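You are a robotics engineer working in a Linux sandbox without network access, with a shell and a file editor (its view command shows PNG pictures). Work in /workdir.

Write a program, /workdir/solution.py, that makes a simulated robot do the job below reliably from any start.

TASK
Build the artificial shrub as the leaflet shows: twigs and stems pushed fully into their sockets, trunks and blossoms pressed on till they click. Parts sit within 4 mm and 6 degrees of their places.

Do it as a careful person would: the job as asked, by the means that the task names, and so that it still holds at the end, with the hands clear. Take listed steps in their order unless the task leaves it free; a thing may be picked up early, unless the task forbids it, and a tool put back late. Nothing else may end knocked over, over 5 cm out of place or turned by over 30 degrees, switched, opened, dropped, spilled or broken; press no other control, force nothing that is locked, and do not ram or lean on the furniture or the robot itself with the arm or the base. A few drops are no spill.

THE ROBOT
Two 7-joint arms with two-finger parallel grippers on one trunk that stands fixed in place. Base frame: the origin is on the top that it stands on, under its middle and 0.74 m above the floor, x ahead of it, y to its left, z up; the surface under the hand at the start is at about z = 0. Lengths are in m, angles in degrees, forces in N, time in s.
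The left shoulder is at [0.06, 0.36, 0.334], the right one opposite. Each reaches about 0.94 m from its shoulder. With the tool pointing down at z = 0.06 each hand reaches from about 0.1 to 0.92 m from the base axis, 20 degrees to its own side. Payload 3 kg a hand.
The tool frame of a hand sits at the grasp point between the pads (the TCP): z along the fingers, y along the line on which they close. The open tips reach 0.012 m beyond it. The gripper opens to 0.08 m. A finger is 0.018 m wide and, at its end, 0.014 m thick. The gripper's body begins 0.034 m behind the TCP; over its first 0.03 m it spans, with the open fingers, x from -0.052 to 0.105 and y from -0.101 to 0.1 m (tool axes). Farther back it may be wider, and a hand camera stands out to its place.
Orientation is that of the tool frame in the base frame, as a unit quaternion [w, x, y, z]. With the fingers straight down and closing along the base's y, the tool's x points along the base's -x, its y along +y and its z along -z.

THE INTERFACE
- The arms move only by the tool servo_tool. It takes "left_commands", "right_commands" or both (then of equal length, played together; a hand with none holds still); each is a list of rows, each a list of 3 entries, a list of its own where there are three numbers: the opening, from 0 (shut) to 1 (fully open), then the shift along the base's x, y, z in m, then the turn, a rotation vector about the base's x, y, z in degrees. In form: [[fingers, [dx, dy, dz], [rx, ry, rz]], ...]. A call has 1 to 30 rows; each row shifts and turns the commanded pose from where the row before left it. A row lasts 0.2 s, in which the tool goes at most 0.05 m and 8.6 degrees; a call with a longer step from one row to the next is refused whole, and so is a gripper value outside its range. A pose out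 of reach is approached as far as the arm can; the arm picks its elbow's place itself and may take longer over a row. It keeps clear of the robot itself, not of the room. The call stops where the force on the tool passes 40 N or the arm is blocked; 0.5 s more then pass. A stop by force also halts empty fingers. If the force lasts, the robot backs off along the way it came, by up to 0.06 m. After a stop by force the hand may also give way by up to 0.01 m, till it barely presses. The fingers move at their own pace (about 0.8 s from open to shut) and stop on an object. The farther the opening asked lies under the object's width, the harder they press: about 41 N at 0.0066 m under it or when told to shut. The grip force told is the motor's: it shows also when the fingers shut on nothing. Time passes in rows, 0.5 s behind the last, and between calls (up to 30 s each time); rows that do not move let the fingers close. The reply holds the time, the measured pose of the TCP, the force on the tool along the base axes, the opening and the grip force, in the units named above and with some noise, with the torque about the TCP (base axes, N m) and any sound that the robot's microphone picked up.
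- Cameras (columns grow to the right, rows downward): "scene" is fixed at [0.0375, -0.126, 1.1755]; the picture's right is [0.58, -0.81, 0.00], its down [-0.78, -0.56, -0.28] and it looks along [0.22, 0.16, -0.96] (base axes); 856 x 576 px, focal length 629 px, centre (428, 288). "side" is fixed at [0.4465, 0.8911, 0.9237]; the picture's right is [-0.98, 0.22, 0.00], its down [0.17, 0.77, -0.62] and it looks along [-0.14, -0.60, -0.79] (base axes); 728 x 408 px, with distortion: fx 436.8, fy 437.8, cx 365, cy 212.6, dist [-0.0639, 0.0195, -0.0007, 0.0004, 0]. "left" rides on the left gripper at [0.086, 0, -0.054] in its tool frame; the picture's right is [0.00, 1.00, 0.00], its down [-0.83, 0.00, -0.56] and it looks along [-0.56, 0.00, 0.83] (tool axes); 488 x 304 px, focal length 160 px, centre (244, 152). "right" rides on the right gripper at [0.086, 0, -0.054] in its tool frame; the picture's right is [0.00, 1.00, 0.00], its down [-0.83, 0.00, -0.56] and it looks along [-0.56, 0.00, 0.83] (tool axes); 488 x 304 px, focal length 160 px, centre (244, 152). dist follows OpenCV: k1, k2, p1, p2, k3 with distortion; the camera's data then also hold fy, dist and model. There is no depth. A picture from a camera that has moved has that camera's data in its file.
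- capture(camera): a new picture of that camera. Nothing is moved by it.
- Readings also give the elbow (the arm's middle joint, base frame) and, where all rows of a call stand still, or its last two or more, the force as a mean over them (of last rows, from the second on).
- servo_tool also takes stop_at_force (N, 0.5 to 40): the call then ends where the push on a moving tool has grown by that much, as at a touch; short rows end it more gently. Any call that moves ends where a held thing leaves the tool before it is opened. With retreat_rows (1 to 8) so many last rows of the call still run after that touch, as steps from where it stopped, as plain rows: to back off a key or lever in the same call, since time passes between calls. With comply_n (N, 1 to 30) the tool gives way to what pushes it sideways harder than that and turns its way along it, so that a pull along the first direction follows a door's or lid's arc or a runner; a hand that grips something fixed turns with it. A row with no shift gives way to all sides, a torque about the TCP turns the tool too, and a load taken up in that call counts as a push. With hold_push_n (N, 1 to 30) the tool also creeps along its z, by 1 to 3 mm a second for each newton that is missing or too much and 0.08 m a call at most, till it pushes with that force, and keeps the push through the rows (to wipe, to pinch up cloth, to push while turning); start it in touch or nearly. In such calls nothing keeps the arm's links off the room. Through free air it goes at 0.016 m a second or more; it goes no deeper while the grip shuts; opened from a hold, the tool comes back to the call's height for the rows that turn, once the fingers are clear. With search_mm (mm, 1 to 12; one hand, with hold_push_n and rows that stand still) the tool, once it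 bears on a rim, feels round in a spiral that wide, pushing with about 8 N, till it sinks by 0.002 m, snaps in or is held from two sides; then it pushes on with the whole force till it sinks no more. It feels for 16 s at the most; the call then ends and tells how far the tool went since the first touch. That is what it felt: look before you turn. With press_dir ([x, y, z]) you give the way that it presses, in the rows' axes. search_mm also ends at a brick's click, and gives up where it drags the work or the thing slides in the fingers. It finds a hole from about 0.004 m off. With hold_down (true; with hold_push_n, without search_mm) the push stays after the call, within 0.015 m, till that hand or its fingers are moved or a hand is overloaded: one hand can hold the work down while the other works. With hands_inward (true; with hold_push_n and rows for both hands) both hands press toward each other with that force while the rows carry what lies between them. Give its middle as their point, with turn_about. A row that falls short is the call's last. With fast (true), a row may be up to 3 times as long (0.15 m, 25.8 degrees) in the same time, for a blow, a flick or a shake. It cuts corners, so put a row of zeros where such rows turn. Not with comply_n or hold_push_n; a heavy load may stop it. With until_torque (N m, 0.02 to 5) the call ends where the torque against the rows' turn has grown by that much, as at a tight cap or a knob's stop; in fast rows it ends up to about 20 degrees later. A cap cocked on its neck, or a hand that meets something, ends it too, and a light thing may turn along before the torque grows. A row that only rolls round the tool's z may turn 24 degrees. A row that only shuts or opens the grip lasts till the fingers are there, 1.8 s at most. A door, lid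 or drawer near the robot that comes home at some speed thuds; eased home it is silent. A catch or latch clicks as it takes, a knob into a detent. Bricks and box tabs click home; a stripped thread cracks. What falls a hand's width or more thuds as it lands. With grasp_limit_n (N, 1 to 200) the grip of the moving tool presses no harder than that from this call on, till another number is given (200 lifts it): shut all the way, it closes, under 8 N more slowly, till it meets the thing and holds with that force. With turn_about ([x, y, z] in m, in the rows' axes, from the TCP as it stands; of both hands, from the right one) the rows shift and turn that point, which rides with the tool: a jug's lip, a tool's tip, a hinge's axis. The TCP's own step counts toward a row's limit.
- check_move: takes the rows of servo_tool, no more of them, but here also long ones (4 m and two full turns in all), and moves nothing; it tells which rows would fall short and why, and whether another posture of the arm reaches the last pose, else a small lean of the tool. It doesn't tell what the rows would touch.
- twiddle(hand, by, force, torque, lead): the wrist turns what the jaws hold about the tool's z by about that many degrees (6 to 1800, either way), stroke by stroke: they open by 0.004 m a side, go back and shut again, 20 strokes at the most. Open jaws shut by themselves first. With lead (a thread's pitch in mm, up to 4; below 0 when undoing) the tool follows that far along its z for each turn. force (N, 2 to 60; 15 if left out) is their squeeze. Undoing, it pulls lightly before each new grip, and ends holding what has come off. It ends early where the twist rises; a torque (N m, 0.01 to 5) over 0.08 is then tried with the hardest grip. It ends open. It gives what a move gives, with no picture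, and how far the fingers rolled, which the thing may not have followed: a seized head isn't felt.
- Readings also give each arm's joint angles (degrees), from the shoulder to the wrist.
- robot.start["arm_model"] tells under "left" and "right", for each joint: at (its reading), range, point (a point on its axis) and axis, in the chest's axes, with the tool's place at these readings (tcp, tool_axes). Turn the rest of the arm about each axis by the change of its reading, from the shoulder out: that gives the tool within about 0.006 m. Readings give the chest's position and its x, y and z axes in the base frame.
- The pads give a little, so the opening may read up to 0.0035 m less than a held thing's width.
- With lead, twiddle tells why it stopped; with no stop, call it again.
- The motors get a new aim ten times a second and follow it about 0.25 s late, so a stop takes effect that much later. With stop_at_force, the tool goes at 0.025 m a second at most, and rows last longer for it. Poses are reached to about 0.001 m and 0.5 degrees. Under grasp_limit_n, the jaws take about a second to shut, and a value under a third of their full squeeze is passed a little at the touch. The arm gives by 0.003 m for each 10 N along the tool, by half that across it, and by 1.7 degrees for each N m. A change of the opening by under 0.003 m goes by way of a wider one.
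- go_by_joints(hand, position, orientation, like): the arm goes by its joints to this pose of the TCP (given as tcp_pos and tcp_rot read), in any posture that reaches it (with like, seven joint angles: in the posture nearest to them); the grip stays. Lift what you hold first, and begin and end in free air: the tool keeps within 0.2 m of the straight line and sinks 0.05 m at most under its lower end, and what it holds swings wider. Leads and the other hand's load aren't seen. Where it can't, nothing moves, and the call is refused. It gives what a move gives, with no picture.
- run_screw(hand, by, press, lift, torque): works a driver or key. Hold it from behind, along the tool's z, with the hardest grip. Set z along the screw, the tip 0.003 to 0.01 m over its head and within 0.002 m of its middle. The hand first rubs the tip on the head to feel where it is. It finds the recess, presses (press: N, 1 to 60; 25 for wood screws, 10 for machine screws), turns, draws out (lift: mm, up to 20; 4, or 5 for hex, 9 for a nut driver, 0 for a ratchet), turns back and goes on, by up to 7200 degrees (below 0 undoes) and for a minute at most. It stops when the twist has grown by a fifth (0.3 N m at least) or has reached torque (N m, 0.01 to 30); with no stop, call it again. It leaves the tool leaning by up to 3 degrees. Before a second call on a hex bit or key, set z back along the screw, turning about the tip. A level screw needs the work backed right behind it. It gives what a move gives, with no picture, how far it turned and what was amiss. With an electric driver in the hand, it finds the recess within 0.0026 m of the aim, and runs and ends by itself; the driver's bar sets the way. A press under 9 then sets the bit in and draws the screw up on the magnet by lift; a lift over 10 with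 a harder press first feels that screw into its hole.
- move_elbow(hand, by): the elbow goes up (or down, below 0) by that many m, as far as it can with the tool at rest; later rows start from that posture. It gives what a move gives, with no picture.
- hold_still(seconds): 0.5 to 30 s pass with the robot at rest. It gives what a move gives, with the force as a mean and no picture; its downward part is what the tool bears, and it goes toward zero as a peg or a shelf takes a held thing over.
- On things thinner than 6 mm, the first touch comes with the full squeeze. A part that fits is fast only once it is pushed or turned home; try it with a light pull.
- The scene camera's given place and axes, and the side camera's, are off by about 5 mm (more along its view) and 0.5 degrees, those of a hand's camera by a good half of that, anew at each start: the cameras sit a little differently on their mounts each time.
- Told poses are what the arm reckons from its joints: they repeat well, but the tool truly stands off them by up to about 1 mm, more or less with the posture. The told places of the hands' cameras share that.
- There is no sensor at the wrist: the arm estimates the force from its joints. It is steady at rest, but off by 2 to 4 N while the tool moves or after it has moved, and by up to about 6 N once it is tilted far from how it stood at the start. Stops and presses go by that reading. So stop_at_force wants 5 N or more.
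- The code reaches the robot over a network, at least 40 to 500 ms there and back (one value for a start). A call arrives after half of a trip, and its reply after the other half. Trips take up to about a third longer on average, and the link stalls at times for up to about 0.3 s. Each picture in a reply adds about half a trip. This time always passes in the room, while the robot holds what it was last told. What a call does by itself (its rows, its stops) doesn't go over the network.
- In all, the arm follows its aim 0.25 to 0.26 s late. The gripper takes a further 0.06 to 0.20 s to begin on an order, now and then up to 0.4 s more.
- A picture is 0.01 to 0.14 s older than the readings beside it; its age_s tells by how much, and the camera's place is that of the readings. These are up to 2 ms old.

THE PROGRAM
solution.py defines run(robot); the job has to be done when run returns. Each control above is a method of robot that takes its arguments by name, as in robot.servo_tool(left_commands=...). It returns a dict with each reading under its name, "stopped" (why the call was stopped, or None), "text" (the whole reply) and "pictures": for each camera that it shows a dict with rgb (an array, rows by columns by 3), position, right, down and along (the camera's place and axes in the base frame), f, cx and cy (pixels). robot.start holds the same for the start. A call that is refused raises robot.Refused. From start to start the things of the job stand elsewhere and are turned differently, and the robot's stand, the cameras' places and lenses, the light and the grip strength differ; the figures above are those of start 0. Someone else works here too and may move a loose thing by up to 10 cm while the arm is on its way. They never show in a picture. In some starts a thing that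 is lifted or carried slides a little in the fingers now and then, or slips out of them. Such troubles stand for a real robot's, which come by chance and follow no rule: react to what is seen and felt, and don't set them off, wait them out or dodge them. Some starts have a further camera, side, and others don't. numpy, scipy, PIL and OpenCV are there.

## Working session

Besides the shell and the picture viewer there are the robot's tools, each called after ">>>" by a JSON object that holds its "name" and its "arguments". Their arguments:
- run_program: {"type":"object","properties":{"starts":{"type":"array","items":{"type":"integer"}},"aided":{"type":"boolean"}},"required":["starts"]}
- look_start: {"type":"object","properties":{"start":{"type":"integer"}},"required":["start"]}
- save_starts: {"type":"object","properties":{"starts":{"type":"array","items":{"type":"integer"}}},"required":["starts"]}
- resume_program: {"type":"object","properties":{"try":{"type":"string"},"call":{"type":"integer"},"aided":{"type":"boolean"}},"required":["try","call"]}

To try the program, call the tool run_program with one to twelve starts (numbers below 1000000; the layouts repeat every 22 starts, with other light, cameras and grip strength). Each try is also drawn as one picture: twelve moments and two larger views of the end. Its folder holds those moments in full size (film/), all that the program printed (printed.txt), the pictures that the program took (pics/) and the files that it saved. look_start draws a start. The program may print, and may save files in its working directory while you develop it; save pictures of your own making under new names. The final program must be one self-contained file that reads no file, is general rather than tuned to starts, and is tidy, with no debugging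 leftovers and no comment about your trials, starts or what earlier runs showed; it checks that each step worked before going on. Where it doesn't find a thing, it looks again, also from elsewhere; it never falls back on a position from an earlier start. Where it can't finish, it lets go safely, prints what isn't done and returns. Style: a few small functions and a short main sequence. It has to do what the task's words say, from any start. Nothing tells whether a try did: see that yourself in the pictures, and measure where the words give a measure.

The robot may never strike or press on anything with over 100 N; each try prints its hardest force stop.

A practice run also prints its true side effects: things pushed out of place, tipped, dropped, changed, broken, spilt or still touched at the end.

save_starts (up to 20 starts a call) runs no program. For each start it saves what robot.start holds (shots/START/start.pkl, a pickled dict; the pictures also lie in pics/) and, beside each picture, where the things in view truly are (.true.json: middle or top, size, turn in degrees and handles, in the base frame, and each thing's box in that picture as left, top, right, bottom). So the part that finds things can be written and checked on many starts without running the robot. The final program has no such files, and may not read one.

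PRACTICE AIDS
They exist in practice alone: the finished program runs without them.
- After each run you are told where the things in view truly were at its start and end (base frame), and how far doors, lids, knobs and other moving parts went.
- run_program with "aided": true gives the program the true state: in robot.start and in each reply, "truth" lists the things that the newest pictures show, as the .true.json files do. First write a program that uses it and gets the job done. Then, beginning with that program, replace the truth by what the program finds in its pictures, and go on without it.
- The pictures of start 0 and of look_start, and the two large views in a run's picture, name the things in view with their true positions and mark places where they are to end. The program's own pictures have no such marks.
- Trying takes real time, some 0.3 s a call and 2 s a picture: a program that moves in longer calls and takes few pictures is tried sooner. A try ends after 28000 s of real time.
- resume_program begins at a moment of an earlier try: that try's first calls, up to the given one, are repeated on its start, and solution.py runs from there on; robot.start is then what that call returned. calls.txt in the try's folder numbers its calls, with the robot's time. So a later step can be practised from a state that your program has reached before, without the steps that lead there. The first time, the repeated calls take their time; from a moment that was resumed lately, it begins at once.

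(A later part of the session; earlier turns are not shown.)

```bash
cd /workdir; cat src/4_vision.py src/5_finding.py
```

```text
# ---------------------------------------------------------------- seeing

PLAIN, CLEAR = 0.3, 0.55


def ramp(value, low, high):
    return np.clip((value - low) / (high - low), 0, 1)


def sample(image, pixels):
    pixels = np.asarray(pixels, np.float32) - 0.5
    return cv2.remap(image, pixels[..., 0], pixels[..., 1], cv2.INTER_LINEAR, borderMode=cv2.BORDER_REPLICATE)


def overlaps(pixels, window):
    return ((pixels.max(-2) > window[0]) & (pixels.min(-2) < window[1])).all(-1)


class View:
    """A picture of a hand's camera, with where the robot was when it was taken."""

    def __init__(self, picture, arm, arms):
        self.arm, self.focal = arm, picture['f']
        self.centre = np.array([picture['cx'], picture['cy']])
        self.tools, self.camera = {a: (a.pose, a.slack) for a in arms}, arm.camera
        self.image = picture['rgb'].astype(np.float32)
        self.size = np.array(self.image.shape[1::-1])
        self.balls = np.vstack([POLE] + [a.all_balls(loaded=False) for a in arms])
        self.logs = np.log(cv2.GaussianBlur(self.image, (0, 0), 0.6) + 6)
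        self.colours = None

    def project(self, points):
        """Pixels and depths of points."""
        local = carry(inverse(self.camera.at(self)), points)
        return self.centre + self.focal * local[..., :2] / np.maximum(local[..., 2:], 0.005), local[..., 2]

    def inside(self, pixels, depth):
        return (depth > 0.02) & (pixels > 3).all(-1) & (pixels < self.size - 3).all(-1)

    def table_logs(self):
        """The colours seen where the middle of the table lies."""
        pixels, depth = self.project(np.mgrid[0.15:0.5:0.01, -0.45:0.45:0.01, 0:1].reshape(3, -1).T)
        return self.logs[tuple(pixels[self.inside(pixels, depth)].astype(int).T[::-1])]

    def colour(self, name):
        """How much each pixel looks like this colour, judged against the grey of the table."""
        if self.colours is None:
            red, green, blue = np.moveaxis(self.logs - self.arm.grey, 2, 0)
            u, v, light = red - green, blue - green, (red + green + blue) / 3
            warm = ramp(np.minimum(u, -v), 0.04, 0.13)
            self.colours = {'green': ramp(-u - 0.35 * v, 0.08, 0.24), 'pink': ramp(u + v, 0.2, 0.45), 'warm': warm,
                            'brown': warm * ramp(light, -0.15, -0.55), 'wood': warm * ramp(light, -0.9, -0.4),
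                            'yellow': ramp(-v, 0.2, 0.5), 'black': ramp(light, -0.3, -2.5)}
            self.colours['grey'] = 1 - np.max([self.colours[c] for c in ('green', 'pink', 'warm')], axis=0)
            self.colours['ink'] = ramp(cv2.medianBlur(np.uint8(light * 50 + 190), 15) - (light * 50 + 190), 1, 8)
            wide = cv2.morphologyEx(self.colours['brown'], cv2.MORPH_OPEN, np.ones((25, 25)))
            self.colours['bark'] = self.colours['brown'] - 0.7 * wide
        return self.colours[name].astype(np.float32)

    def robot_pieces(self, window):
        """The outlines of the balls that stand for the robot."""
        rays, radii = self.balls[:, :3] - self.camera.at(self)[:3, 3], self.balls[:, 3] + 0.002
        distance = np.linalg.norm(rays, axis=1)
        side = np.cross(rays, (0.3, 0.5, 0.8))
        axes = np.stack([side, np.cross(rays / distance[:, None], side)], 1) / np.linalg.norm(side, axis=1)[:, None, None]
        widths = radii / np.sqrt(np.maximum(1 - (radii / distance) ** 2, 0.1))
        pixels, depth = self.project(self.balls[:, None, :3] + CIRCLE @ axes * widths[:, None, None])
        shown = overlaps(pixels, window) & (depth.max(1) > 0.02) & (distance > np.maximum(radii, 0.035))
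        return [(distance[i], None, 'robot', None, cv2.convexHull(np.float32(pixels[i]))[:, 0])
                for i in np.flatnonzero(shown)]

    def draw(self, things, window=None):
        """The pieces of the things from far to near, and a double-size map of which one each pixel shows."""
        window = (0, self.size) if window is None else window
        pieces, eye = self.robot_pieces(window), self.camera.at(self)[:3, 3]
        for thing in things:
            points = carry(thing.at(self), CORNERS[thing.kind])
            pixels, depth = self.project(points)
            if not overlaps(pixels, window):
                continue
            distance = np.linalg.norm(points - eye, axis=1)
            for (colour, corners), end in zip(SHAPES[thing.kind], ENDS[thing.kind]):
                own = np.s_[end - len(corners):end]
                if depth[own].min() > 0.012 and corners[:, 2].max() > thing.sunk:
                    hull = cv2.convexHull(pixels[own].astype(np.float32), returnPoints=False)[:, 0]
                    far = distance[own].mean() if thing.kind in PARTS else distance[own].max()
                    pieces.append((far, thing, colour, corners[hull], pixels[own][hull]))
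        pieces.sort(key=lambda piece: -piece[0])
        labels = np.full(2 * self.size[::-1], -1, np.int16)
        for i, piece in enumerate(pieces):
            cv2.fillConvexPoly(labels, np.round(piece[4] * 16 - 4).astype(np.int32), i, shift=3)
        return pieces, labels

    def outlines(self, wanted, things):
        """For each wanted thing, its visible outline: points in its frame, normals in the picture, and colours."""
        pixels, depth = self.project(np.vstack([carry(thing.at(self), CORNERS[thing.kind]) for thing in wanted]))
        pixels = pixels[self.inside(pixels, depth)]
        if not len(pixels):
            return []
        pieces, labels = self.draw(things, (pixels.min(0) - 9, pixels.max(0) + 9))
        colours = np.array([piece[2] for piece in pieces] + ['table'])
        found = {}
        for i, (_, thing, colour, corners, pixels) in enumerate(pieces):
            if thing not in wanted:
                continue
            sides = np.roll(pixels, -1, 0) - pixels
            lengths = np.linalg.norm(sides, axis=1) + 1e-9
            at = np.interp(np.arange(0.7, lengths.sum(), 1.5), np.r_[0, lengths.cumsum()], np.arange(len(sides) + 1))
            side, part = at.astype(int), at[:, None] % 1
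            points = corners[side] + part * (np.roll(corners, -1, 0) - corners)[side]
            normals = (sides[:, ::-1] * (1, -1) / lengths[:, None])[side]
            where, depth = self.project(carry(thing.at(self), points))
            shown = self.inside(where, depth)
            within, beyond, farther = (labels[tuple(((where + d * normals) * 2 * shown[:, None]).astype(int).T[::-1])]
                                       for d in (-0.7, 0.7, 1.8))
            shown &= (colours[within] == colour) & (beyond < i)
            for label in (beyond, farther):
                shown &= (colours[label] != colour) & (colours[label] != 'robot')
            found.setdefault((thing, colour), []).append(np.c_[points, normals][shown])
        return [(thing, colour, np.vstack(rows)) for (thing, colour), rows in found.items() if sum(map(len, rows))]

    def edges(self, pixels, normals, colour, reach):
        """How far along each normal the edge of a patch of this colour lies, and how plain it is."""
        offsets = np.arange(-reach - 2, reach + 2.1, 0.5)
        lines = pixels[:, None] + offsets[:, None] * normals[:, None]
        aside = 0.7 * normals[:, None, ::-1] * (1, -1)
        values = (sample(self.image, lines + aside) + sample(self.image, lines - aside)) / 2
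        alike = sample(self.colour('warm' if colour in ('brown', 'wood') else colour), lines)
        step = values[:, 5:-3] - values[:, 3:-5]
        contrast = np.linalg.norm(step, axis=2)
        score = contrast / (values[:, :-8] + values[:, 8:] + 50).mean(2)
        score *= (0.15 + alike[:, 1:-7]) * (1.3 - alike[:, 7:-1]) * np.exp(-0.5 * (offsets[4:-4] / reach) ** 2)
        if colour in ('brown', 'green', 'black'):
            score *= np.where(step.sum(2) > 0, 1, 0.3)
        peak = (contrast[:, 1:-1] >= contrast[:, :-2]) & (contrast[:, 1:-1] > contrast[:, 2:])
        score = score[:, 1:-1] * peak
        row, best = np.arange(len(score)), score.argmax(1)
        before, top, after = (contrast[row, best + k] for k in range(3))
        fraction = np.clip((before - after) / (before - 2 * top + after - 1e-6) / 2, -0.5, 0.5)
        return offsets[5:-5][best] + fraction / 2, ramp(score[row, best], 0.02, 0.16)


def fit(views, wanted, things, free, reaches=(6, 4, 3, 2, 2), with_slack=True):
    """Move the free frames till the outlines of the wanted things lie on the edges in the views.

    free gives, for each frame, how far it may be off along and about its own axes, in mm and degrees.
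    Returns the share of the outline that has an edge on it.
    """
    slacks = {slack: (0.5, 0.1) for view in views for _, slack in view.tools.values() if with_slack}
    free = {**slacks, **free}
    spread = np.concatenate([np.r_[np.ones(3) * mm / 1000, np.ones(3) * np.radians(deg)] for mm, deg in free.values()])
    slots = {frame: np.s_[6 * i:6 * i + 6] for i, frame in enumerate(free)}
    moved = np.concatenate([twist_of(frame.local) * (frame in slacks) for frame in free]) / spread
    for reach in reaches:
        rows, misses, weights = [np.empty((0, len(spread)))], [[]], [[]]
        for view in views:
            eye = view.camera.at(view)
            for thing, colour, outline in view.outlines(wanted, things):
                points, normals = carry(thing.at(view), outline[:, :3]), outline[:, 3:]
                pixels, depth = view.project(points)
                miss, weight = view.edges(pixels, normals, colour, reach)
                slope = np.c_[normals * view.focal, -(normals * (pixels - view.centre)).sum(1)] / depth[:, None] @ eye[:3, :3].T
                row = np.zeros((len(points), len(spread)))
                for sign, start in ((1, thing), (-1, view.camera)):
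                    for frame, pose in start.chain(view):
                        if frame in slots:
                            row[:, slots[frame]] += sign * np.hstack([slope @ pose[:3, :3],
                                                                      np.cross(points - pose[:3, 3], slope) @ pose[:3, :3]])
                rows.append(row * spread)
                misses.append(miss)
                weights.append(weight)
        rows, misses, weights = np.vstack(rows), np.concatenate(misses), np.concatenate(weights)
        step = np.zeros(len(spread))
        for width in (2, 1, 0.5, 0.35):
            weighted = rows.T * weights / (1 + ((misses - rows @ step) / (width * reach)) ** 2) ** 2
            normal = weighted @ rows + np.eye(len(spread))
            step = np.linalg.solve(normal, weighted @ misses - moved)
        moved += step
        for frame, slot in slots.items():
            twist = (step * spread)[slot]
            frame.local = frame.local @ shift(*twist[:3]) @ turn(twist[3:], np.degrees(1))
    return (weights * (np.abs(misses - rows @ step) < 0.9)).sum() / (len(weights) + 20)


def settle(views, thing, things, guesses=(), spread=(4, 6), retries=4):
    """Fit a thing from its own pose and from each guess, then from around the best while that is poor."""
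    def attempt(local):
        thing.local = local
        return fit(views, [thing], things, {thing: spread}, (4, 3, 2), with_slack=False), thing.local

    tried = [attempt(local) for local in [thing.local, *guesses]]
    middle = shift(*CLOUDS[thing.kind].mean(0))
    for scale in np.linspace(0, 1, retries):
        share, local = max(tried, key=lambda result: result[0])
        if 0.1 < share < CLEAR:
            move, spin = RANDOM.normal(0, scale, (2, 3))
            tried.append(attempt(local @ middle @ shift(*move * spread[0] / 2000) @ turn(spin, spread[1]) @ inverse(middle)))
    log('    settle', thing.kind, np.round([t[0] for t in tried], 2))  #dbg
    share, thing.local = max(tried, key=lambda result: result[0])
    return share


# ---------------------------------------------------------------- finding

CHANNELS = 'green', 'bark', 'pink', 'warm', 'ink'
TABLE = np.array([(-0.04, -0.8, -0.004), (0.7, 0.8, 0.172)])
STOCK = {'planter': 1, 'twig': 4, 'ring': 1, 'stem': 3, 'blossom': 3, 'twig block': 1, 'stem block': 1,
         'trunk block': 1, 'lower': 1, 'upper': 1, 'leaflet': 1}
USUAL_SCORE = {'planter': 0.75, 'twig': 0.42, 'ring': 0.75, 'stem': 0.45, 'blossom': 0.7, 'twig block': 0.75,
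               'stem block': 0.75, 'trunk block': 0.75, 'lower': 0.48, 'upper': 0.52, 'leaflet': 0.35}
LOOK_ALIKES = {'twig': [turn(Z, 90) @ shift(z=z) for z in (-0.018, 0.018)], 'stem': [turn(Z, 90)], 'lower': [turn(Z, 90)],
               'blossom': [shift(z=0.036) @ DOWN]}


def template(kind):
    """Points on a thing and beside it, with the channel that each is looked up in and its weight."""
    channel_of = {'green': 0, 'brown': 3 if kind == 'planter' else 1, 'pink': 2, 'wood': 3, 'ink': 4}
    pieces = [(fill(corners, 0.004), channel_of[colour]) for colour, corners in SHAPES[kind] if colour in channel_of]
    body = np.vstack([np.c_[points, np.full(len(points), channel)] for points, channel in pieces])
    if kind == 'blossom':
        body = body[body[:, 3] == 2]
    on = RANDOM.permutation(body)[:240]
    beside = body[RANDOM.integers(len(body), size=8000)]
    beside[:, :2] += 0.014 * CIRCLE[RANDOM.integers(12, size=8000)]
    beside = beside[cKDTree(body[:, :3]).query(beside[:, :3])[0] > 0.009][:160]
    weights = np.r_[np.full(len(on), 1 / len(on)), np.full(len(beside), -1 / len(beside))]
    return np.vstack([on, beside])[:, :3], np.vstack([on, beside])[:, 3].astype(int), weights


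TEMPLATES = {kind: template(kind) for kind in SHAPES}


class Volume:
    """How much each place in a box looks like each colour, in all the views in which nothing known hides it."""
    STEP = 0.004

    def __init__(self, views, known, box=TABLE):
        self.views, self.known = views, list(known)
        self.origin, self.size = box[0], np.round((box[1] - box[0]) / self.STEP).astype(int)
        sums = np.zeros((2, *self.size[::-1], 3), np.float32)
        for view in views:
            clear = cv2.erode(np.float32(view.draw(known)[1][::2, ::2] < 0), np.ones((3, 3)))
            layers = [np.log(view.colour(name) * 0.85 + 0.15) * clear for name in CHANNELS] + [clear]
            images = cv2.merge(layers[:3]), cv2.merge(layers[3:])
            lens = np.c_[np.diag((view.focal, view.focal, 0))[:, :2], (*view.centre - 0.5, 1), 0 * Z]
            matrix = lens @ inverse(view.camera.at(view)) @ shift(*self.origin) @ np.diag((self.STEP,) * 3 + (1,))
            depth = matrix[2, 0] * np.arange(self.size[0]) + matrix[2, 1] * np.arange(self.size[1])[:, None]
            for k in range(self.size[2]):
                plane = np.c_[matrix[:, :2], matrix[:, 3] + k * matrix[:, 2]]
                for total, image in zip(sums[:, k], images):
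                    layer = cv2.warpPerspective(image, plane, self.size[:2], flags=cv2.INTER_LINEAR | cv2.WARP_INVERSE_MAP)
                    cv2.accumulate(layer, total, np.uint8(depth + plane[2, 2] > 0.03))
        seen = sums[1, ..., 2:]
        logs = (np.concatenate([sums[0], sums[1, ..., :2]], 3) - 0.6) / (seen + 0.3)
        self.values = np.where(seen > 1.9, (np.exp(logs) - 0.15) / 0.85, 0)
        for thing in known:
            self.erase(thing)

    def cells(self, points):
        index = np.clip(((points - self.origin) / self.STEP + 0.5).astype(int), 0, self.size - 1)
        return index[..., 2], index[..., 1], index[..., 0]

    def erase(self, thing):
        """Take out what a thing accounts for."""
        around = thin_out(thing.cloud(), self.STEP)[:, None] + np.mgrid[-1:2, -1:2, -1:2].reshape(3, -1).T * 0.006
        self.values[self.cells(around)] = 0

    def score(self, kind, turns, places):
        """How well the kind of thing fits at each of these poses."""
        points, channels, weights = TEMPLATES[kind]
        points = points @ np.swapaxes(turns, -1, -2) + places[..., None, :]
        return self.values[(*self.cells(points), channels)] @ weights

    def search(self, kind):
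        """The best fitting thing of a kind that rests on something, and its score."""
        points, channels, weights = TEMPLATES[kind]
        main = np.bincount(channels[weights > 0]).argmax()
        anchors, corners = points[(channels == main) & (weights > 0)], thin_out(CORNERS[kind], 0.006)
        middle, count = anchors.mean(0), 5000
        hot = np.argwhere(self.values[..., main] > 0.4)[:, ::-1] * self.STEP + self.origin
        if not len(hot):
            return None, 0
        tumbles = (np.arange(count) % 2 == 0) & (kind in PARTS)
        turns = np.where(tumbles[:, None, None], Rotation.random(count, RANDOM).as_matrix(), about(Z, RANDOM.uniform(0, 7, count)))
        places = RANDOM.choice(hot, count) - np.einsum('nij,nj->ni', turns, RANDOM.choice(anchors, count))
        places[:, 2] = -(turns[:, 2] @ corners.T).min(1)
        scores = self.score(kind, turns, places)
        for step, scale in enumerate(np.geomspace(1, 0.08, 22)):
            keep = np.argsort(-scores)[:max(int(120 * 0.87 ** step), 10)]
            turns, places, scores, tumbles = turns[keep], places[keep], scores[keep], tumbles[keep]
            noise = RANDOM.normal(0, scale, (2, 12, len(keep), 3))
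            spins = noise[0] * np.where(tumbles[:, None], 0.3, Z * (0.4 if kind in PARTS else 0.12))
            new_turns = Rotation.from_rotvec(spins.reshape(-1, 3)).as_matrix().reshape(12, -1, 3, 3) @ turns
            new_places = places + (turns - new_turns) @ middle + noise[1] * 0.008
            lowest = (new_turns[..., 2, :] @ corners.T).min(2) + new_places[..., 2]
            new_places[..., 2] += np.clip(lowest, 0, 0.07 * (kind in PARTS)) - lowest
            new_scores = self.score(kind, new_turns, new_places) - 0.03 * tumbles
            best = new_scores.argmax(0), np.arange(len(keep))
            better = new_scores[best] > scores
            for old, new in ((turns, new_turns), (places, new_places), (scores, new_scores)):
                old[better] = new[best][better]
        pose = shift(*places[scores.argmax()])
        pose[:3, :3] = turns[scores.argmax()]
        return Thing(kind, pose), scores.max()

    def pick_out(self, kinds):
        """Things of these kinds, the best fitting first, as far as the edges in the views bear them out."""
        found, best, kinds = [], {}, list(kinds)
        for _ in range(len(kinds) + 6):
            best.update({kind: self.search(kind) for kind in dict.fromkeys(kinds) if kind not in best})
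            kind = max(best, key=lambda k: best[k][1] / USUAL_SCORE[k], default=None)
            if not kind or best[kind][1] < (0.35 if kind in PARTS else 0.5) * USUAL_SCORE[kind]:
                break
            thing, thing.score = best[kind]  #dbg
            thing = best.pop(kind)[0]
            self.erase(thing)
            guesses = [thing.local @ change for change in LOOK_ALIKES.get(kind, ())]
            if kind not in PARTS or settle(nearest(self.views, thing), thing, self.known + found + [thing], guesses) > PLAIN:
                found.append(thing)
                kinds.remove(kind)
            best = {k: (t, s) for k, (t, s) in best.items()
                    if t is None or self.score(k, t.local[:3, :3], t.local[:3, 3]) > s - 0.02}
        return found


def nearest(views, thing, count=6):
    """The views that show a thing from nearest by."""
    middle = thing.cloud().mean(0)
    showing = [view for view in views if view.inside(*view.project(middle))]
    return sorted(showing, key=lambda view: np.linalg.norm(view.camera.at(view)[:3, 3] - middle))[:count]
```

```bash
cd /workdir; cat src/6_cell.py src/7_job.py
```

```text
# ---------------------------------------------------------------- looking round

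PARK = np.array([-80.0, -20, 0, 115, 0, 85, 0])
SURVEY = (0.55, 0.1), (0.36, 0.1), (0.17, 0.1), (0.36, 0.34), (0.55, 0.34), (0.55, 0.58), (0.36, 0.58), (0.17, 0.62)
DIRECTIONS = np.array([(turn(Z, heading) @ turn(Y, -rise))[:3, 0] for rise in range(0, 90, 12) for heading in range(0, 360, 20)])
ON_TABLE = (5, 5, 0.01), (0.001, 0.001, 4)


def aimed(eye, target, roll):
    """Pose of a camera at the eye that looks at the target."""
    along = unit(target - eye)
    right = unit(np.cross(along, Z + 0.001 * X))
    pose = shift(*eye)
    pose[:3, :3] = np.c_[right, np.cross(along, right), along]
    return pose @ turn(Z, roll)


def turn_to_slot(planter, views):
    """Turn the planter till its slot covers the dark patch on the boss."""
    def light(pose):
        slot = carry(pose, fill(SLOT, 0.001))[None]
        return sum(sample(view.logs, view.project(slot)[0]).mean() for view in views)

    planter.local = min((planter.local @ turn(Z, spin) for spin in range(0, 180, 3)), key=light)
    log('slot', np.degrees(np.arctan2(*planter.local[1::-1, 0])))  #dbg
    fit(views, [planter], [planter], {planter: ON_TABLE}, (2, 2))
    log('slot', np.degrees(np.arctan2(*planter.local[1::-1, 0])))  #dbg


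class Cell:
    """The robot and all that it knows of the things on its table."""

    def __init__(self, robot):
        self.robot, self.things, self.views = robot, [], []
        self.arms = [Arm(robot, 'left'), Arm(robot, 'right')]

    def other(self, arm):
        return self.arms[arm is self.arms[0]]

    def all(self, kind):
        return [thing for thing in self.things if thing.kind == kind]

    def obstacles(self, arm, without=(), floor=0.0, other_at=None):
        clouds = [thing.cloud() for thing in self.things if thing not in without and thing.parent not in self.arms]
        balls = self.other(arm).all_balls(joints=other_at) + (0, 0, 0, 0.028)
        return Obstacles(np.vstack(clouds + [-Z]), np.vstack([POLE, balls]), floor)

    def snap(self, arm):
        reply = self.robot.capture(camera=arm.name)
        view = View(reply['pictures'][arm.name], arm, self.arms)
        keep(self, view, reply)  #dbg
        return view

    def park(self, arm, floor=0.0):
        if np.abs(arm.joints - PARK).max() > 15:
            arm.travel(PARK, self.obstacles(arm, floor=floor))

    def look_from(self, arm, eyes, target, obstacles, dip=14):
        """A view of the target from the first of the eyes that the hand's camera gets to, or None."""
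        for eye in eyes:
            poses = [aimed(eye, target, roll) @ turn(X, -dip) @ inverse(arm.camera.local) for roll in range(0, 360, 45)]
            plans = list(filter(None, [arm.plan([pose], arm.own_balls(), obstacles, 0.012) for pose in poses]))
            if plans:
                arm.travel(min(plans, key=lambda plan: plan[0])[1], obstacles)
                return self.snap(arm)
        return None

    def sight_lines(self, arm, targets, distance):
        """The directions from which nothing hides the targets."""
        rays = np.array(targets)[:, None, None] + DIRECTIONS[:, None] * np.arange(0.018, distance, 0.004)[:, None]
        near = cKDTree(np.vstack([thing.cloud() for thing in self.things])).query(rays, distance_upper_bound=0.01)[0]
        robot = np.vstack([POLE, self.other(arm).all_balls(loaded=False), arm.body(arm.joints)[1][0]])
        hidden = gap_between(np.concatenate([rays, 0 * rays[..., :1]], 3), robot) < 0
        return DIRECTIONS[~(hidden | (near < 0.003).any(2)).any(0)]

    def look_round(self, arm, target, count, distance=0.2):
        """Views of a place from above and from different sides."""
        views, obstacles = [], self.obstacles(arm)
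        directions = self.sight_lines(arm, [target], distance)
        directions = directions[directions[:, 2] > 0.7]
        for _ in range(count):
            now = unit(arm.camera.at()[:3, 3] - target)
            directions = sorted(directions, key=lambda d: angle(d, now))
            view = self.look_from(arm, [target + distance * d for d in directions], target, obstacles)
            if view:
                views.append(view)
                directions = [d for d in directions if angle(d, arm.camera.at()[:3, 3] - target) > 45]
        return views

    def fly_over(self, floor):
        """Views of the whole table from above."""
        self.views = []
        for arm in self.arms:
            self.park(self.other(arm), floor)
            side, views, obstacles = np.sign(arm.shoulder[1]), [], self.obstacles(arm, floor=floor)
            for x, y in SURVEY[::int(side)] + RANDOM.uniform(-0.02, 0.02, (len(SURVEY), 2)):
                target = np.array([0.6 * x + 0.13, side * (0.7 * y + 0.1), 0])
                views.append(self.look_from(arm, [np.array([x, side * y, z]) for z in (0.41, 0.5)], target, obstacles, 0))
            self.views += filter(None, views)
            arm.grey = np.median(np.vstack([view.table_logs() for view in views if view]), axis=0)

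    def missing(self, kinds):
        return [kind for kind in kinds for _ in range(STOCK[kind] - len(self.all(kind)))]

    def find(self, *kinds):
        if self.missing(kinds):
            self.things += Volume(self.views, self.things).pick_out(self.missing(kinds))

    def calibrate(self, views):
        """Find how the cameras sit on the hands, from how the things look in the views."""
        free = {thing: (3, 5) if thing.kind in PARTS else ON_TABLE for thing in self.things if thing.kind != 'leaflet'}
        share = fit(views, list(free), self.things, {**free, **{arm.camera: (5, 0.4) for arm in self.arms}},
                    (3, 2, 2) if len(free) > 1 else (7, 5, 4, 3, 2))
        log('calibrated %.2f' % share)  #dbg

    def take_stock(self):
        """Find all things on the table."""
        for arm in self.arms:
            arm.glide(shift(z=max(0.36 - arm.pose[2, 3], 0)) @ arm.pose)
        for _ in range(3):
            self.fly_over(0.265)
            self.find('planter')
            if self.all('planter'):
                break
        else:
            raise Trouble('the planter is not to be seen')
        self.calibrate(self.views)
        self.find('twig', 'ring', 'stem', 'blossom')
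        self.find('twig block', 'stem block', 'trunk block', 'lower', 'upper', 'leaflet')
        planter, close = self.all('planter')[0], []
        for arm in self.arms[::-1]:
            self.park(self.other(arm))
            close += self.look_round(arm, planter.at()[:3, 3] + 0.08 * Z, 3, 0.17)
        self.calibrate(self.views + close)
        turn_to_slot(planter, close)

    def find_again(self):
        """Look over the table anew for what is no longer where it was."""
        self.fly_over(0.2)
        for thing in [thing for thing in self.things if not thing.parent and thing.kind != 'leaflet']:
            spread = (4, 6) if thing.kind in PARTS else ON_TABLE
            if settle(nearest(self.views, thing), thing, self.things, spread=spread) < 0.4 and thing.kind != 'planter':
                self.things.remove(thing)
        self.find(*STOCK)


# ---------------------------------------------------------------- planning

ALL_ROUND = range(0, 360, 30)
# For each part: what it goes into or onto, its seats there, and over how long a way it is engaged.
JOINTS = {'ring': ('planter', [shift(z=0.066)], 0.014),
          'lower': ('planter', [shift(z=0.058)], 0.022),
          'twig': ('lower', [mouth @ shift(z=-0.0212) for mouth in TWIG_MOUTHS], 0.0212),
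          'upper': ('lower', [shift(z=0.09)], 0.016),
          'stem': ('upper', [mouth @ shift(z=-0.0212) for mouth in STEM_MOUTHS], 0.0212),
          'blossom': ('stem', [shift(z=0.0793)], 0.0095)}
# Where each part is held: height, headings, width there, and how much wider the fingers open.
HANDLES = {'ring': (0.017, ALL_ROUND, 0.055, 0.02), 'lower': (0.095, (90, 270), 0.0206, 0.028),
           'twig': (0.131, (90, 270), 0.02, 0.03), 'upper': (0.068, ALL_ROUND, 0.0145, 0.028),
           'stem': (0.080, ALL_ROUND, 0.0095, 0.028), 'blossom': (0.017, ALL_ROUND, 0.044, 0.022)}
SQUEEZE = {'ring': 15, 'blossom': 20}
CLICKS = 'lower', 'upper', 'blossom'
TILTS = 0, 15, -15, 30, -30, 45, -45, 60, -60
RUN_UP = 0.035


def open_seats(cell, kind):
    host_kind, seats, _ = JOINTS[kind]
    taken = [thing.seat for thing in cell.all(kind) if thing.seat]
    return [Frame(seat, host) for host in cell.all(host_kind) if host.seat or host_kind == 'planter' for seat in seats
            if not any(other.parent is host and other.local is seat for other in taken)]


def backed(pose, distance):
    return pose @ shift(z=-distance)


def pick_plan(arm, thing, grasp, obstacles):
    tool = thing.at() @ grasp
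    return arm.plan([backed(tool, 0.07), backed(tool, 0.035), tool, shift(z=0.03) @ tool],
                    hand_balls(sum(HANDLES[thing.kind][2:])), obstacles, 0.002)


def place_plan(arm, kind, seat, grasp, obstacles):
    """The cost, first posture and spin of the best way to put a part that is held so into its seat, or None."""
    plans = []
    for spin in (0, 180) if kind in ('lower', 'upper') else ALL_ROUND:
        pose = seat.at() @ turn(Z, spin)
        poses = [pose @ shift(z=z) @ grasp for z in (JOINTS[kind][2] + RUN_UP, JOINTS[kind][2], 0)]
        plan = arm.plan(poses + [backed(poses[-1], 0.05)], hand_balls(HANDLES[kind][2] + 0.016), obstacles, -0.002 if kind == 'ring' else 0.002)
        if plan:
            plans.append((*plan, spin))
    return min(plans, key=lambda plan: plan[0], default=None)


def choose(cell, kind):
    """The part, seat, arm and grasp for the next step, with the hand as little tilted as can be."""
    planter = cell.all('planter')[0]
    loose = sorted((thing for thing in cell.all(kind) if not thing.parent),
                   key=lambda thing: np.linalg.norm((thing.at() - planter.at())[:2, 3]))
    height, headings, _, _ = HANDLES[kind]
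    for thing in loose:
        obstacles = {arm: cell.obstacles(arm, [thing], other_at=PARK) for arm in cell.arms}
        for tilts in [TILTS[:1], *zip(TILTS[1::2], TILTS[2::2])]:
            options = []
            for arm, tilt in itertools.product(cell.arms, tilts):
                grasps = [shift(z=height) @ turn(Z, heading) @ DOWN @ turn(Y, tilt) for heading in headings]
                picks = [(plan[0], grasp) for grasp in grasps if (plan := pick_plan(arm, thing, grasp, obstacles[arm]))]
                if picks:
                    cost, grasp = min(picks, key=lambda pick: pick[0])
                    options += [(cost + plan[0], thing, seat, arm, grasp) for seat in open_seats(cell, kind)
                                if (plan := place_plan(arm, kind, seat, grasp, obstacles[arm]))]
            if options:
                log('chose', kind, thing.at()[:3, 3].round(3), 'tilts', tilts)  #dbg
                return min(options, key=lambda option: option[0])[1:]
    raise Trouble(f'no {kind} can be taken to its place')


# ---------------------------------------------------------------- handling

def pick_up(cell, arm, thing, grasp):
    _, _, width, play = HANDLES[thing.kind]
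    cell.park(cell.other(arm))
    arm.set_fingers(width + play)
    plan = pick_plan(arm, thing, grasp, cell.obstacles(arm, [thing]))
    arm.travel(plan[1], cell.obstacles(arm))
    view = cell.snap(arm)
    if settle([view], thing, cell.things, spread=((2, 2, 0.5), (0.5, 0.5, 3))) < PLAIN:
        raise Trouble(f'the {thing.kind} is not where it was')
    check(cell, thing, 'before grasp')  #dbg
    arm.glide(backed(thing.at() @ grasp, 0.04))
    arm.glide(thing.at() @ grasp, 0.012)
    arm.set_fingers(0, grasp_limit_n=SQUEEZE.get(thing.kind, 40))
    log('  width', arm.width)  #dbg
    thing.parent, thing.local, arm.load = arm, inverse(grasp), thing
    for rise, step in ((0.03, 0.01), (0.03, 0.03)):
        arm.glide(shift(z=rise) @ arm.at(), step)
    share = settle([cell.snap(arm)], thing, cell.things, spread=(2, 3))
    log('  in hand', (twist_of(grasp @ thing.local) * ([1000] * 3 + [57] * 3)).round(1))  #dbg
    check(cell, thing, 'lifted')  #dbg
    if share < PLAIN:
        raise Trouble(f'the {thing.kind} is not in the hand')


def watch(cell, arm, seat):
    """Bring the other hand's camera to where it sees best what this hand's camera cannot tell."""
    watcher, thing = cell.other(arm), arm.load
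    mouth, axis = carry(seat.at(), JOINTS[thing.kind][2] * Z), seat.at()[:3, 2]
    blind = unit(np.cross(axis, np.cross(axis, arm.camera.at()[:3, 3] - mouth)))
    directions = cell.sight_lines(watcher, [mouth + 0.004 * axis, thing.at()[:3, 3]], 0.2)
    directions = sorted(directions, key=lambda d: (d @ blind) ** 2 + (d @ axis) ** 2 / 2 + (d[2] - 0.5) ** 2
                        - 0.15 * d @ unit(watcher.shoulder - mouth))
    eyes = [mouth + distance * d for d in directions[:40] for distance in (0.19, 0.25)]
    obstacles = cell.obstacles(watcher)
    obstacles.balls = np.vstack([obstacles.balls, *placed(np.array([backed(arm.pose, 0.05), shift(*-0.025 * axis) @ arm.pose]),
                                                          hand_balls(0.08) + (0, 0, 0, 0.028))])
    return cell.look_from(watcher, eyes, mouth, obstacles)


def measure(cell, views, thing, seat):
    """Where the part stands against its seat."""
    hosts = [frame for frame, _ in seat.parent.chain()]
    free = {host: {'planter': ((1, 1, 0.01), (0.01, 0.01, 1)), 'stem': (0.3, 3)}.get(host.kind, (0.2, 0.3)) for host in hosts}
    share = fit(views, [thing] + hosts, cell.things, {thing: (2, 3), **free}, (4, 3, 2, 2))
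    offset = inverse(seat.at()) @ thing.at()
    log('  measured %.2f' % share, (offset[:3, 3] * 1000).round(1), 'tilt %.1f' % angle(offset[:3, 2], Z))  #dbg
    check(cell, thing, 'measured', views, seat.parent)  #dbg
    return offset


def put_in(cell, arm, seat):
    thing, depth = arm.load, JOINTS[arm.load.kind][2]
    obstacles = cell.obstacles(arm)
    plan = place_plan(arm, thing.kind, seat, inverse(thing.local), obstacles)
    if not plan:
        raise Trouble(f'the {thing.kind} cannot be brought to its place')

    def goal(gap):
        return seat.at() @ turn(Z, plan[2]) @ shift(z=depth + gap) @ inverse(thing.local)

    arm.travel(plan[1], obstacles)
    views = [cell.snap(arm)]
    measure(cell, views, thing, seat)
    arm.glide(goal(0.012))
    watched = watch(cell, arm, seat)
    log('  watcher', watched and watched.arm.camera.at()[:3, 3] - seat.at()[:3, 3])  #dbg
    cameras = cell.arms if watched else [arm]
    views += filter(None, [watched, cell.snap(arm)])
    measure(cell, views, thing, seat)
    for _ in range(3):
        arm.glide(goal(0.004), 0.01)
        views = views[-2:] + [cell.snap(camera) for camera in cameras]
        offset = measure(cell, views, thing, seat)
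        if np.linalg.norm(offset[:2, 3]) < 0.0004:
            break
    arm.glide(goal(0.002), 0.01)
    axis = seat.at()[:3, 2]
    arm.rest(2); F0 = arm.force; p0 = arm.pose[:3, 3]  #dbg
    for step in [0.002] * 3 + [(depth - 0.006) / 2] * 2 + [0.001] * 6:
        reply = arm.servo([(-axis * step / 2, 0 * X)] * 2 + [(0 * X, 0 * X)] * 2)
        log('    at %.1f' % (1000 * (depth + 0.002 + (arm.pose[:3, 3] - p0) @ axis)), 'F %.1f' % ((arm.force - F0) @ axis), arm.force - F0, extra_text(reply))  #dbg
        if (arm.force - F0) @ axis > (12 if thing.kind in CLICKS else 4) or 'snap' in reply['text']:
            break
    thing.sunk = depth + 0.001 if thing.kind not in ('ring', 'blossom') else 0
    measure(cell, [cell.snap(camera) for camera in cameras], thing, seat)
    arm.set_fingers(arm.width + 0.016)
    thing.local, thing.parent, thing.seat, arm.load = inverse(seat.parent.at()) @ thing.at(), seat.parent, seat, None
    arm.glide(backed(arm.at(), 0.05), 0.015)
    measure(cell, [cell.snap(camera) for camera in cameras], thing, seat)


def run(robot):
    cell = restore(robot)  #dbg
    if not cell.things:  #dbg
        cell.take_stock()
    for kind in PARTS:
        while open_seats(cell, kind):
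            checkpoint(cell)  #dbg
            thing, seat, arm, grasp = choose(cell, kind)
            pick_up(cell, arm, thing, grasp)
            put_in(cell, arm, seat)
    for arm in cell.arms:
        cell.park(arm)
```

```bash
cd /workdir; cat dev/hooks.py dev/aid.py dev/p4.py dev/p5.py dev/off.py dev/mont.py dev/mklay.py dev/e20.py
```

```text
# ---- development hooks
import os, io, base64, zlib
KIND2={**KIND,**{k:k for k in('twig block','stem block','trunk block','leaflet')}}
STATE={'n':0,'truth':[],'calls':0,'ck':0}
class Counter:
    def __init__(s,robot): s.r=robot; s.start=robot.start; s.Refused=robot.Refused
    def __getattr__(s,name):
        f=getattr(s.r,name)
        def g(**k):
            STATE['calls']+=1; rep=f(**k)
            t=extra_text(rep)
            if name!='capture' and name!='check_move' and ('heard' in t or rep.get('stopped') or 'reach' in t): log('      reply',name,t[:200])
            return rep
        return g
def keep(cell,view,reply):
    view.truth=reply.get('truth',[]); STATE['truth']=view.truth; STATE['last']=view; STATE['n']+=1; view.n=STATE['n']
def true_of(thing,truth):
    c=thing.at()[:3,3]+thing.at()[:3,2]*HEIGHT.get(thing.kind,0)/2
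    t=min((t for t in truth if KIND2.get(t['name'])==thing.kind),key=lambda t:np.linalg.norm(t['centre']-c),default=None)
    return '' if not t else '%s err %s tilt %.0f/%d'%(thing.kind,((c-t['centre'])*1000).round(1),angle(thing.at()[:3,2],Z),t['tilt'])
def overlay2(v,wanted,things,centre,half=50,k=4):
    c=v.project(centre)[0]; o=np.round(np.clip(c,0,v.size)-half); M=np.array([[k,0,-k*(o[0]-.5)-.5],[0,k,-k*(o[1]-.5)-.5]])
    im=cv2.warpAffine((255*(v.image[...,::-1]/255)**.55).astype(np.uint8),M,(2*half*k,)*2,flags=cv2.INTER_CUBIC)
    for th,col,ol in v.outlines(wanted,things):
        for p in v.project(carry(th.at(v),ol[:,:3]))[0]: cv2.circle(im,tuple(((p-o)*k).astype(int)),1,(255,255,0) if th is wanted[0] else (0,255,255),-1)
    return im
def check(cell,thing,tag,views=None,host=None):
    views=(views or [STATE['last']])[-2:]; truth=[t for v in views for t in v.truth]
    if truth: log('      ',tag,true_of(thing,truth),'|',true_of(host,truth) if host else '')
    ims=[overlay2(v,[thing]+([host] if host else []),cell.things,thing.at(v)[:3,3]+thing.at(v)[:3,2]*(.012 if host else HEIGHT[thing.kind]/2),*((50,4) if host else(100,2))) for v in views]
    cv2.imwrite('v%03d_%s.jpg'%(STATE['n'],thing.kind),np.hstack(ims))
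def state_of(cell):
    ix=lambda p:None if p is None else ('arm',cell.arms.index(p)) if p in cell.arms else cell.things.index(p)
    return dict(things=[(t.kind,t.local,ix(t.parent),t.sunk,t.seat and [i for i,s in enumerate(JOINTS[t.kind][1]) if s is t.seat.local][0]) for t in cell.things],
        arms=[(a.camera.local,a.grey,a.opening) for a in cell.arms],model=cell.robot.start['arm_model'],chest=cell.robot.start['chest position'],calls=STATE['calls'],n=STATE['n'],ck=STATE['ck'],joints=[a.joints for a in cell.arms])
def checkpoint(cell):
    STATE['ck']+=1; pickle.dump(state_of(cell),open('ck%02d.pkl'%STATE['ck'],'wb')); log('CHECKPOINT',STATE['ck'],'call',STATE['calls'])
    if STATE['ck']==1: log('things',len(cell.things),'missing',cell.missing(STOCK))
RESUME=None
def restore(robot):
    robot=Counter(robot)
    if not RESUME: return Cell(robot)
    return rebuild(robot,pickle.loads(zlib.decompress(base64.b64decode(RESUME))))
def rebuild(robot,S):
    pic=dict(position=[0,0,0],right=X,down=Y,along=Z)
    robot.start={**robot.start,'arm_model':S['model'],'chest position':S['chest'],'pictures':dict(left=pic,right=pic)}; cell=Cell(robot); STATE.update(calls=S['calls'],n=S['n'],ck=S['ck']-1)
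    for a,(c,g,o) in zip(cell.arms,S['arms']): a.camera.local,a.grey,a.opening=c,g,o
    cell.things=[Thing(k,l) for k,l,*_ in S['things']]
    for t,(k,l,p,sunk,seat) in zip(cell.things,S['things']):
        t.parent=None if p is None else cell.arms[p[1]] if isinstance(p,tuple) else cell.things[p]; t.sunk=sunk
        if isinstance(p,tuple): t.parent.load=t
        if seat is not None: t.seat=Frame(JOINTS[k][1][seat],t.parent)
    return cell
# ---- development aids
import time, pickle
np.set_printoptions(precision=4,suppress=True,linewidth=200)
KIND={'green moss ring':'ring','leafy twig':'twig','flower stem':'stem','long lower trunk':'lower','short upper trunk':'upper','pink camellia blossom':'blossom','weighted white planter':'planter'}
HEIGHT={'ring':.016,'twig':.152,'stem':.089,'lower':.106,'upper':.08,'blossom':.029,'planter':.08}
def true_things(truth):
    out=[]
    for t in truth:
        if t['name'] in KIND:
            k=KIND[t['name']]; th=Thing(k,shift(*t['centre'])@turn(Z,t['yaw'])@shift(z=-HEIGHT[k]/2)); th.t=t; out.append(th)
    return out
def true_extra(truth):
    pts=[]
    for t in truth:
        T=shift(t['centre'][0],t['centre'][1],0)@turn(Z,t['yaw'])
        if t['name']=='leaflet':
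            g=np.mgrid[-.21:.211:.01,0:1.01:.03].reshape(2,-1).T
            pts.append(carry(T,np.c_[g[:,0],-.0965+.15*g[:,1],.265*g[:,1]]))
        if 'block' in t['name']:
            s=t['size']; g=np.mgrid[-s[0]/2:s[0]/2+.001:.005,-s[1]/2:s[1]/2+.001:.005].reshape(2,-1).T
            pts.append(carry(T,np.c_[g,np.full(len(g),s[2])]))
    return pts
def extra_text(rep):
    return ' | '.join(l for l in rep['text'].split('\n') if not l.startswith(('left_','right_','chest','clock','right joints','left joints')))[:300]
Thing.pose=property(lambda s:s.at())
T0=time.time()
def log(*a): print('%4.0f'%(time.time()-T0),*a,flush=True)
exec(open('/workdir/dev/off.py').read())
import sys
L=load('/workdir/dev/layouts.pkl'); LOG=[]
def log(*a): LOG.append(a)
def world(n):
    cell=Cell(Fake(n)); cell.things=[Thing(k,p.copy()) for k,p in L[n]]
    for a in cell.arms: a.joints=PARK.copy(); a.pose=a.body(PARK)[0][0]
    return cell
def job(n):
    cell=world(n); out=[]; t0=time.time()
    for kind in PARTS:
        while open_seats(cell,kind):
            try:
                thing,seat,arm,grasp=choose(cell,kind)
                spin=place_plan(arm,kind,seat,grasp,cell.obstacles(arm,[thing],other_at=PARK))[2]
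                out.append('%s%s%.0f'%(kind[:2],arm.name[0].upper(),angle(grasp[:3,2],-Z)))
            except Trouble:
                thing=[t for t in cell.all(kind) if not t.parent][0]; seat=open_seats(cell,kind)[0]; spin=0; out.append('%s:FAIL%s'%(kind,thing.at()[:2,3].round(2)))
            thing.parent,thing.seat,thing.local=seat.parent,seat,seat.local@turn(Z,spin)
    print(n,'%.0fs'%(time.time()-t0),*out,flush=True)
if __name__=='__main__':
    for n in sys.argv[1:]: job(int(n))
__name__='x'
exec(open('/workdir/dev/p4.py').read())
def parts(arm,q,balls,ob):
    tool,column,upper,fore=arm.body(q); hand=placed(tool,balls)
    return np.array([ob.gap(hand),ob.gap(fore)-.01,gap_between(np.hstack([upper,fore,hand]),ob.balls)-.012,gap_between(hand,np.hstack([column,upper]))-.03,gap_between(fore[:,3:],column)-.02,gap_between(hand[:,balls[:,2]>-.12],fore[:,:6])+.02])
def diag(cell,thing):
    h,_,w,o=HANDLES[thing.kind]; res=[]
    for arm in cell.arms:
        ob=cell.obstacles(arm,[thing],other_at=PARK); best=[]
        for tilt in TILTS:
            for az in range(0,360,15):
                if thing.kind in('twig','lower') and az%180!=90: continue
                T=thing.at()@shift(z=h)@turn(Z,az)@DOWN@turn(Y,tilt); q=arm.postures(T)
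                if len(q): g=parts(arm,q[::3],hand_balls(w+o),ob); i=g.min(0).argmax(); best.append((min(g[:,i].min(),.01),-abs(tilt),tilt,az,g[:,i],bool(pick_plan(arm,thing,inverse(thing.at())@T,ob))))
        if best: b=max(best,key=lambda b:b[:2]); res.append('%s t%d a%d %s ok-tilts %s'%(arm.name,b[2],b[3],np.minimum(b[4]*1000,99).round().astype(int),sorted({x[2] for x in best if x[5]})))
        G=lambda t:shift(z=h)@DOWN@turn(Y,t)
        res.append('place '+str([[t for t in TILTS if place_plan(arm,thing.kind,s,G(t),ob)] for s in open_seats(cell,thing.kind)]).replace(' ',''))
    print(thing.kind,thing.at()[:2,3].round(3),*res,sep='\n     ')
for n in map(int,sys.argv[1:]):
    cell=world(n); print('layout',n,'pot',cell.all('planter')[0].at()[:2,3].round(2))
    for kind in PARTS:
        while open_seats(cell,kind):
            try: thing,seat,arm,grasp=choose(cell,kind); spin=place_plan(arm,kind,seat,grasp,cell.obstacles(arm,[thing],other_at=PARK))[2]
            except Trouble: thing=[t for t in cell.all(kind) if not t.parent][0]; seat=open_seats(cell,kind)[0]; spin=0; diag(cell,thing)
            thing.parent,thing.seat,thing.local=seat.parent,seat,seat.local@turn(Z,spin)
import glob,json,pickle,time
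for f in sorted(glob.glob('/workdir/src/*.py')): exec(compile(open(f).read(),f,'exec'))
exec(open('/workdir/dev/aid.py').read())
exec(open('/workdir/dev/mont.py').read())
class Fake:
    def __init__(s,n): s.start=pickle.load(open(f'/workdir/shots/{n}/start.pkl','rb'))
def all_truth(n):
    seen={}
    for f in glob.glob(f'/workdir/shots/{n}/pics/*.true.json'):
        for x in json.load(open(f))['things']: seen[(x['name'],tuple(x['centre']))]=x
    return list(seen.values())
import sys,pickle,cv2,numpy as np
def mont(ims,cols,out):
    h=max(i.shape[0] for i in ims); w=max(i.shape[1] for i in ims)
    ims=[cv2.copyMakeBorder(i,0,h-i.shape[0],0,w-i.shape[1],0) for i in ims]
    while len(ims)%cols: ims.append(np.zeros((h,w,3),np.uint8))
    cv2.imwrite(out,np.vstack([np.hstack(ims[i:i+cols]) for i in range(0,len(ims),cols)]))
def load(f): return pickle.load(open(f,'rb'))
def bgr(p,s=1,flip=False,crop=None,gamma=1):
    im=np.ascontiguousarray(p['rgb'][:,:,::-1])
    if crop: im=im[crop[1]:crop[3],crop[0]:crop[2]]
    if flip: im=im[::-1,::-1]
    if gamma!=1: im=(255*(im/255.)**gamma).astype(np.uint8)
    return cv2.resize(im,None,fx=s,fy=s,interpolation=cv2.INTER_CUBIC)
def proj(p,X):
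    d=np.asarray(X,float)-p['position']; z=d@p['along']
    return np.stack([p['cx']+p['f']*(d@p['right'])/z,p['cy']+p['f']*(d@p['down'])/z],-1)
def rectify(p,o,u,v,ur,vr,ppm=5,gamma=0.55,grid=10):
    U,V=np.meshgrid(np.arange(ur[0],ur[1],1/ppm),np.arange(vr[1],vr[0],-1/ppm))
    X=np.asarray(o)+U[...,None]*np.asarray(u)/1000+V[...,None]*np.asarray(v)/1000
    m=(proj(p,X)-0.5).astype(np.float32)
    im=cv2.remap(bgr(p,gamma=gamma),m[...,0],m[...,1],cv2.INTER_CUBIC)
    ov=im.copy()
    for a in range(int(np.ceil(ur[0]/grid))*grid,ur[1],grid):
        x=int((a-ur[0])*ppm); cv2.line(ov,(x,0),(x,9999),(255,255,0),1); cv2.putText(im,str(a),(x+1,12),0,0.4,(0,255,255),1)
    for a in range(int(np.ceil(vr[0]/grid))*grid,vr[1],grid):
        y=int((vr[1]-a)*ppm); cv2.line(ov,(0,y),(9999,y),(255,255,0),1); cv2.putText(im,str(a),(1,y-2),0,0.4,(0,255,255),1)
    return cv2.addWeighted(im,0.75,ov,0.25,0)
def hz(a): return np.array([np.cos(np.radians(a)),np.sin(np.radians(a)),0])
__name__='x'
exec(open('/workdir/dev/f1.py').read())
L={}
for n,run in((6,'022_start28'),(7,'021_start7'),(20,'021_start20')):
    d=Data(run); things,V=find_all(d,d.tagged('survey')); L[n]=[(t.kind,t.local) for t in things]; print(n,len(things))
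for n in range(22):
    if n in L: continue
    tr=all_truth(n)
    for f in glob.glob(f'/workdir/runs/02[012]_start{n}/data.pkl'): tr=load(f)['truth']
    tr=list({(t['name'],tuple(np.round(t['centre'],2))):t for t in tr if t['centre'][0]<.72}.values())
    L[n]=[(t.kind,t.local) for t in true_things(tr)]+[(t['name'],shift(*t['centre'][:2])@turn(Z,t['yaw'])) for t in tr if 'block' in t['name'] or t['name']=='leaflet']
    if 'planter' not in [k for k,_ in L[n]]: print(n,'no planter',[(t['name'],t['centre'][:2]) for t in tr if 'block' in t['name'] or t['name']=='leaflet'])
pickle.dump(L,open('/workdir/dev/layouts.pkl','wb'))
def run(robot):
    global RANDOM
    RANDOM=np.random.default_rng(int(robot.start['left_tcp_pos'][0]*1e4))
    cell=Cell(robot); rec=[]
    cell.things=[Thing('leaflet',shift(.58,y)@turn(Z,-90)) for y in(-.2,-.5)]
    for a in cell.arms: a.glide(shift(z=.38-a.pose[2,3])@a.pose)
    t0=time.time()
    try:
      for arm in cell.arms:
        cell.park(cell.other(arm),.25); ob=cell.obstacles(arm,floor=.18); s=np.sign(arm.shoulder[1]); t1=time.time()
        while time.time()-t1<110:
            pose=shift(RANDOM.uniform(.08,.5),s*RANDOM.uniform(-.25,.6),RANDOM.uniform(.2,.35))@turn(Z,RANDOM.uniform(0,360))@turn(Y,RANDOM.uniform(0,70))@turn(Z,RANDOM.uniform(0,360))@DOWN
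            p=arm.plan([pose],arm.own_balls(),ob,.003)
            if not p: continue
            try: way=arm.route(p[1],ob)
            except Trouble: print('noroute'); continue
            for q in way:
                a=arm.joints; c=time.time()
                try: arm.hop(q); rec.append((arm.name,a,q,arm.joints,arm.pose,cell.other(arm).joints))
                except robot.Refused as e: rec.append((arm.name,a,q,None,str(e),cell.other(arm).joints)); break
                if np.abs(arm.joints-q).max()>10: break
    finally: pickle.dump((rec,robot.start['arm_model']),open('hops.pkl','wb')); print(len(rec),sum(r[3] is None for r in rec))
```

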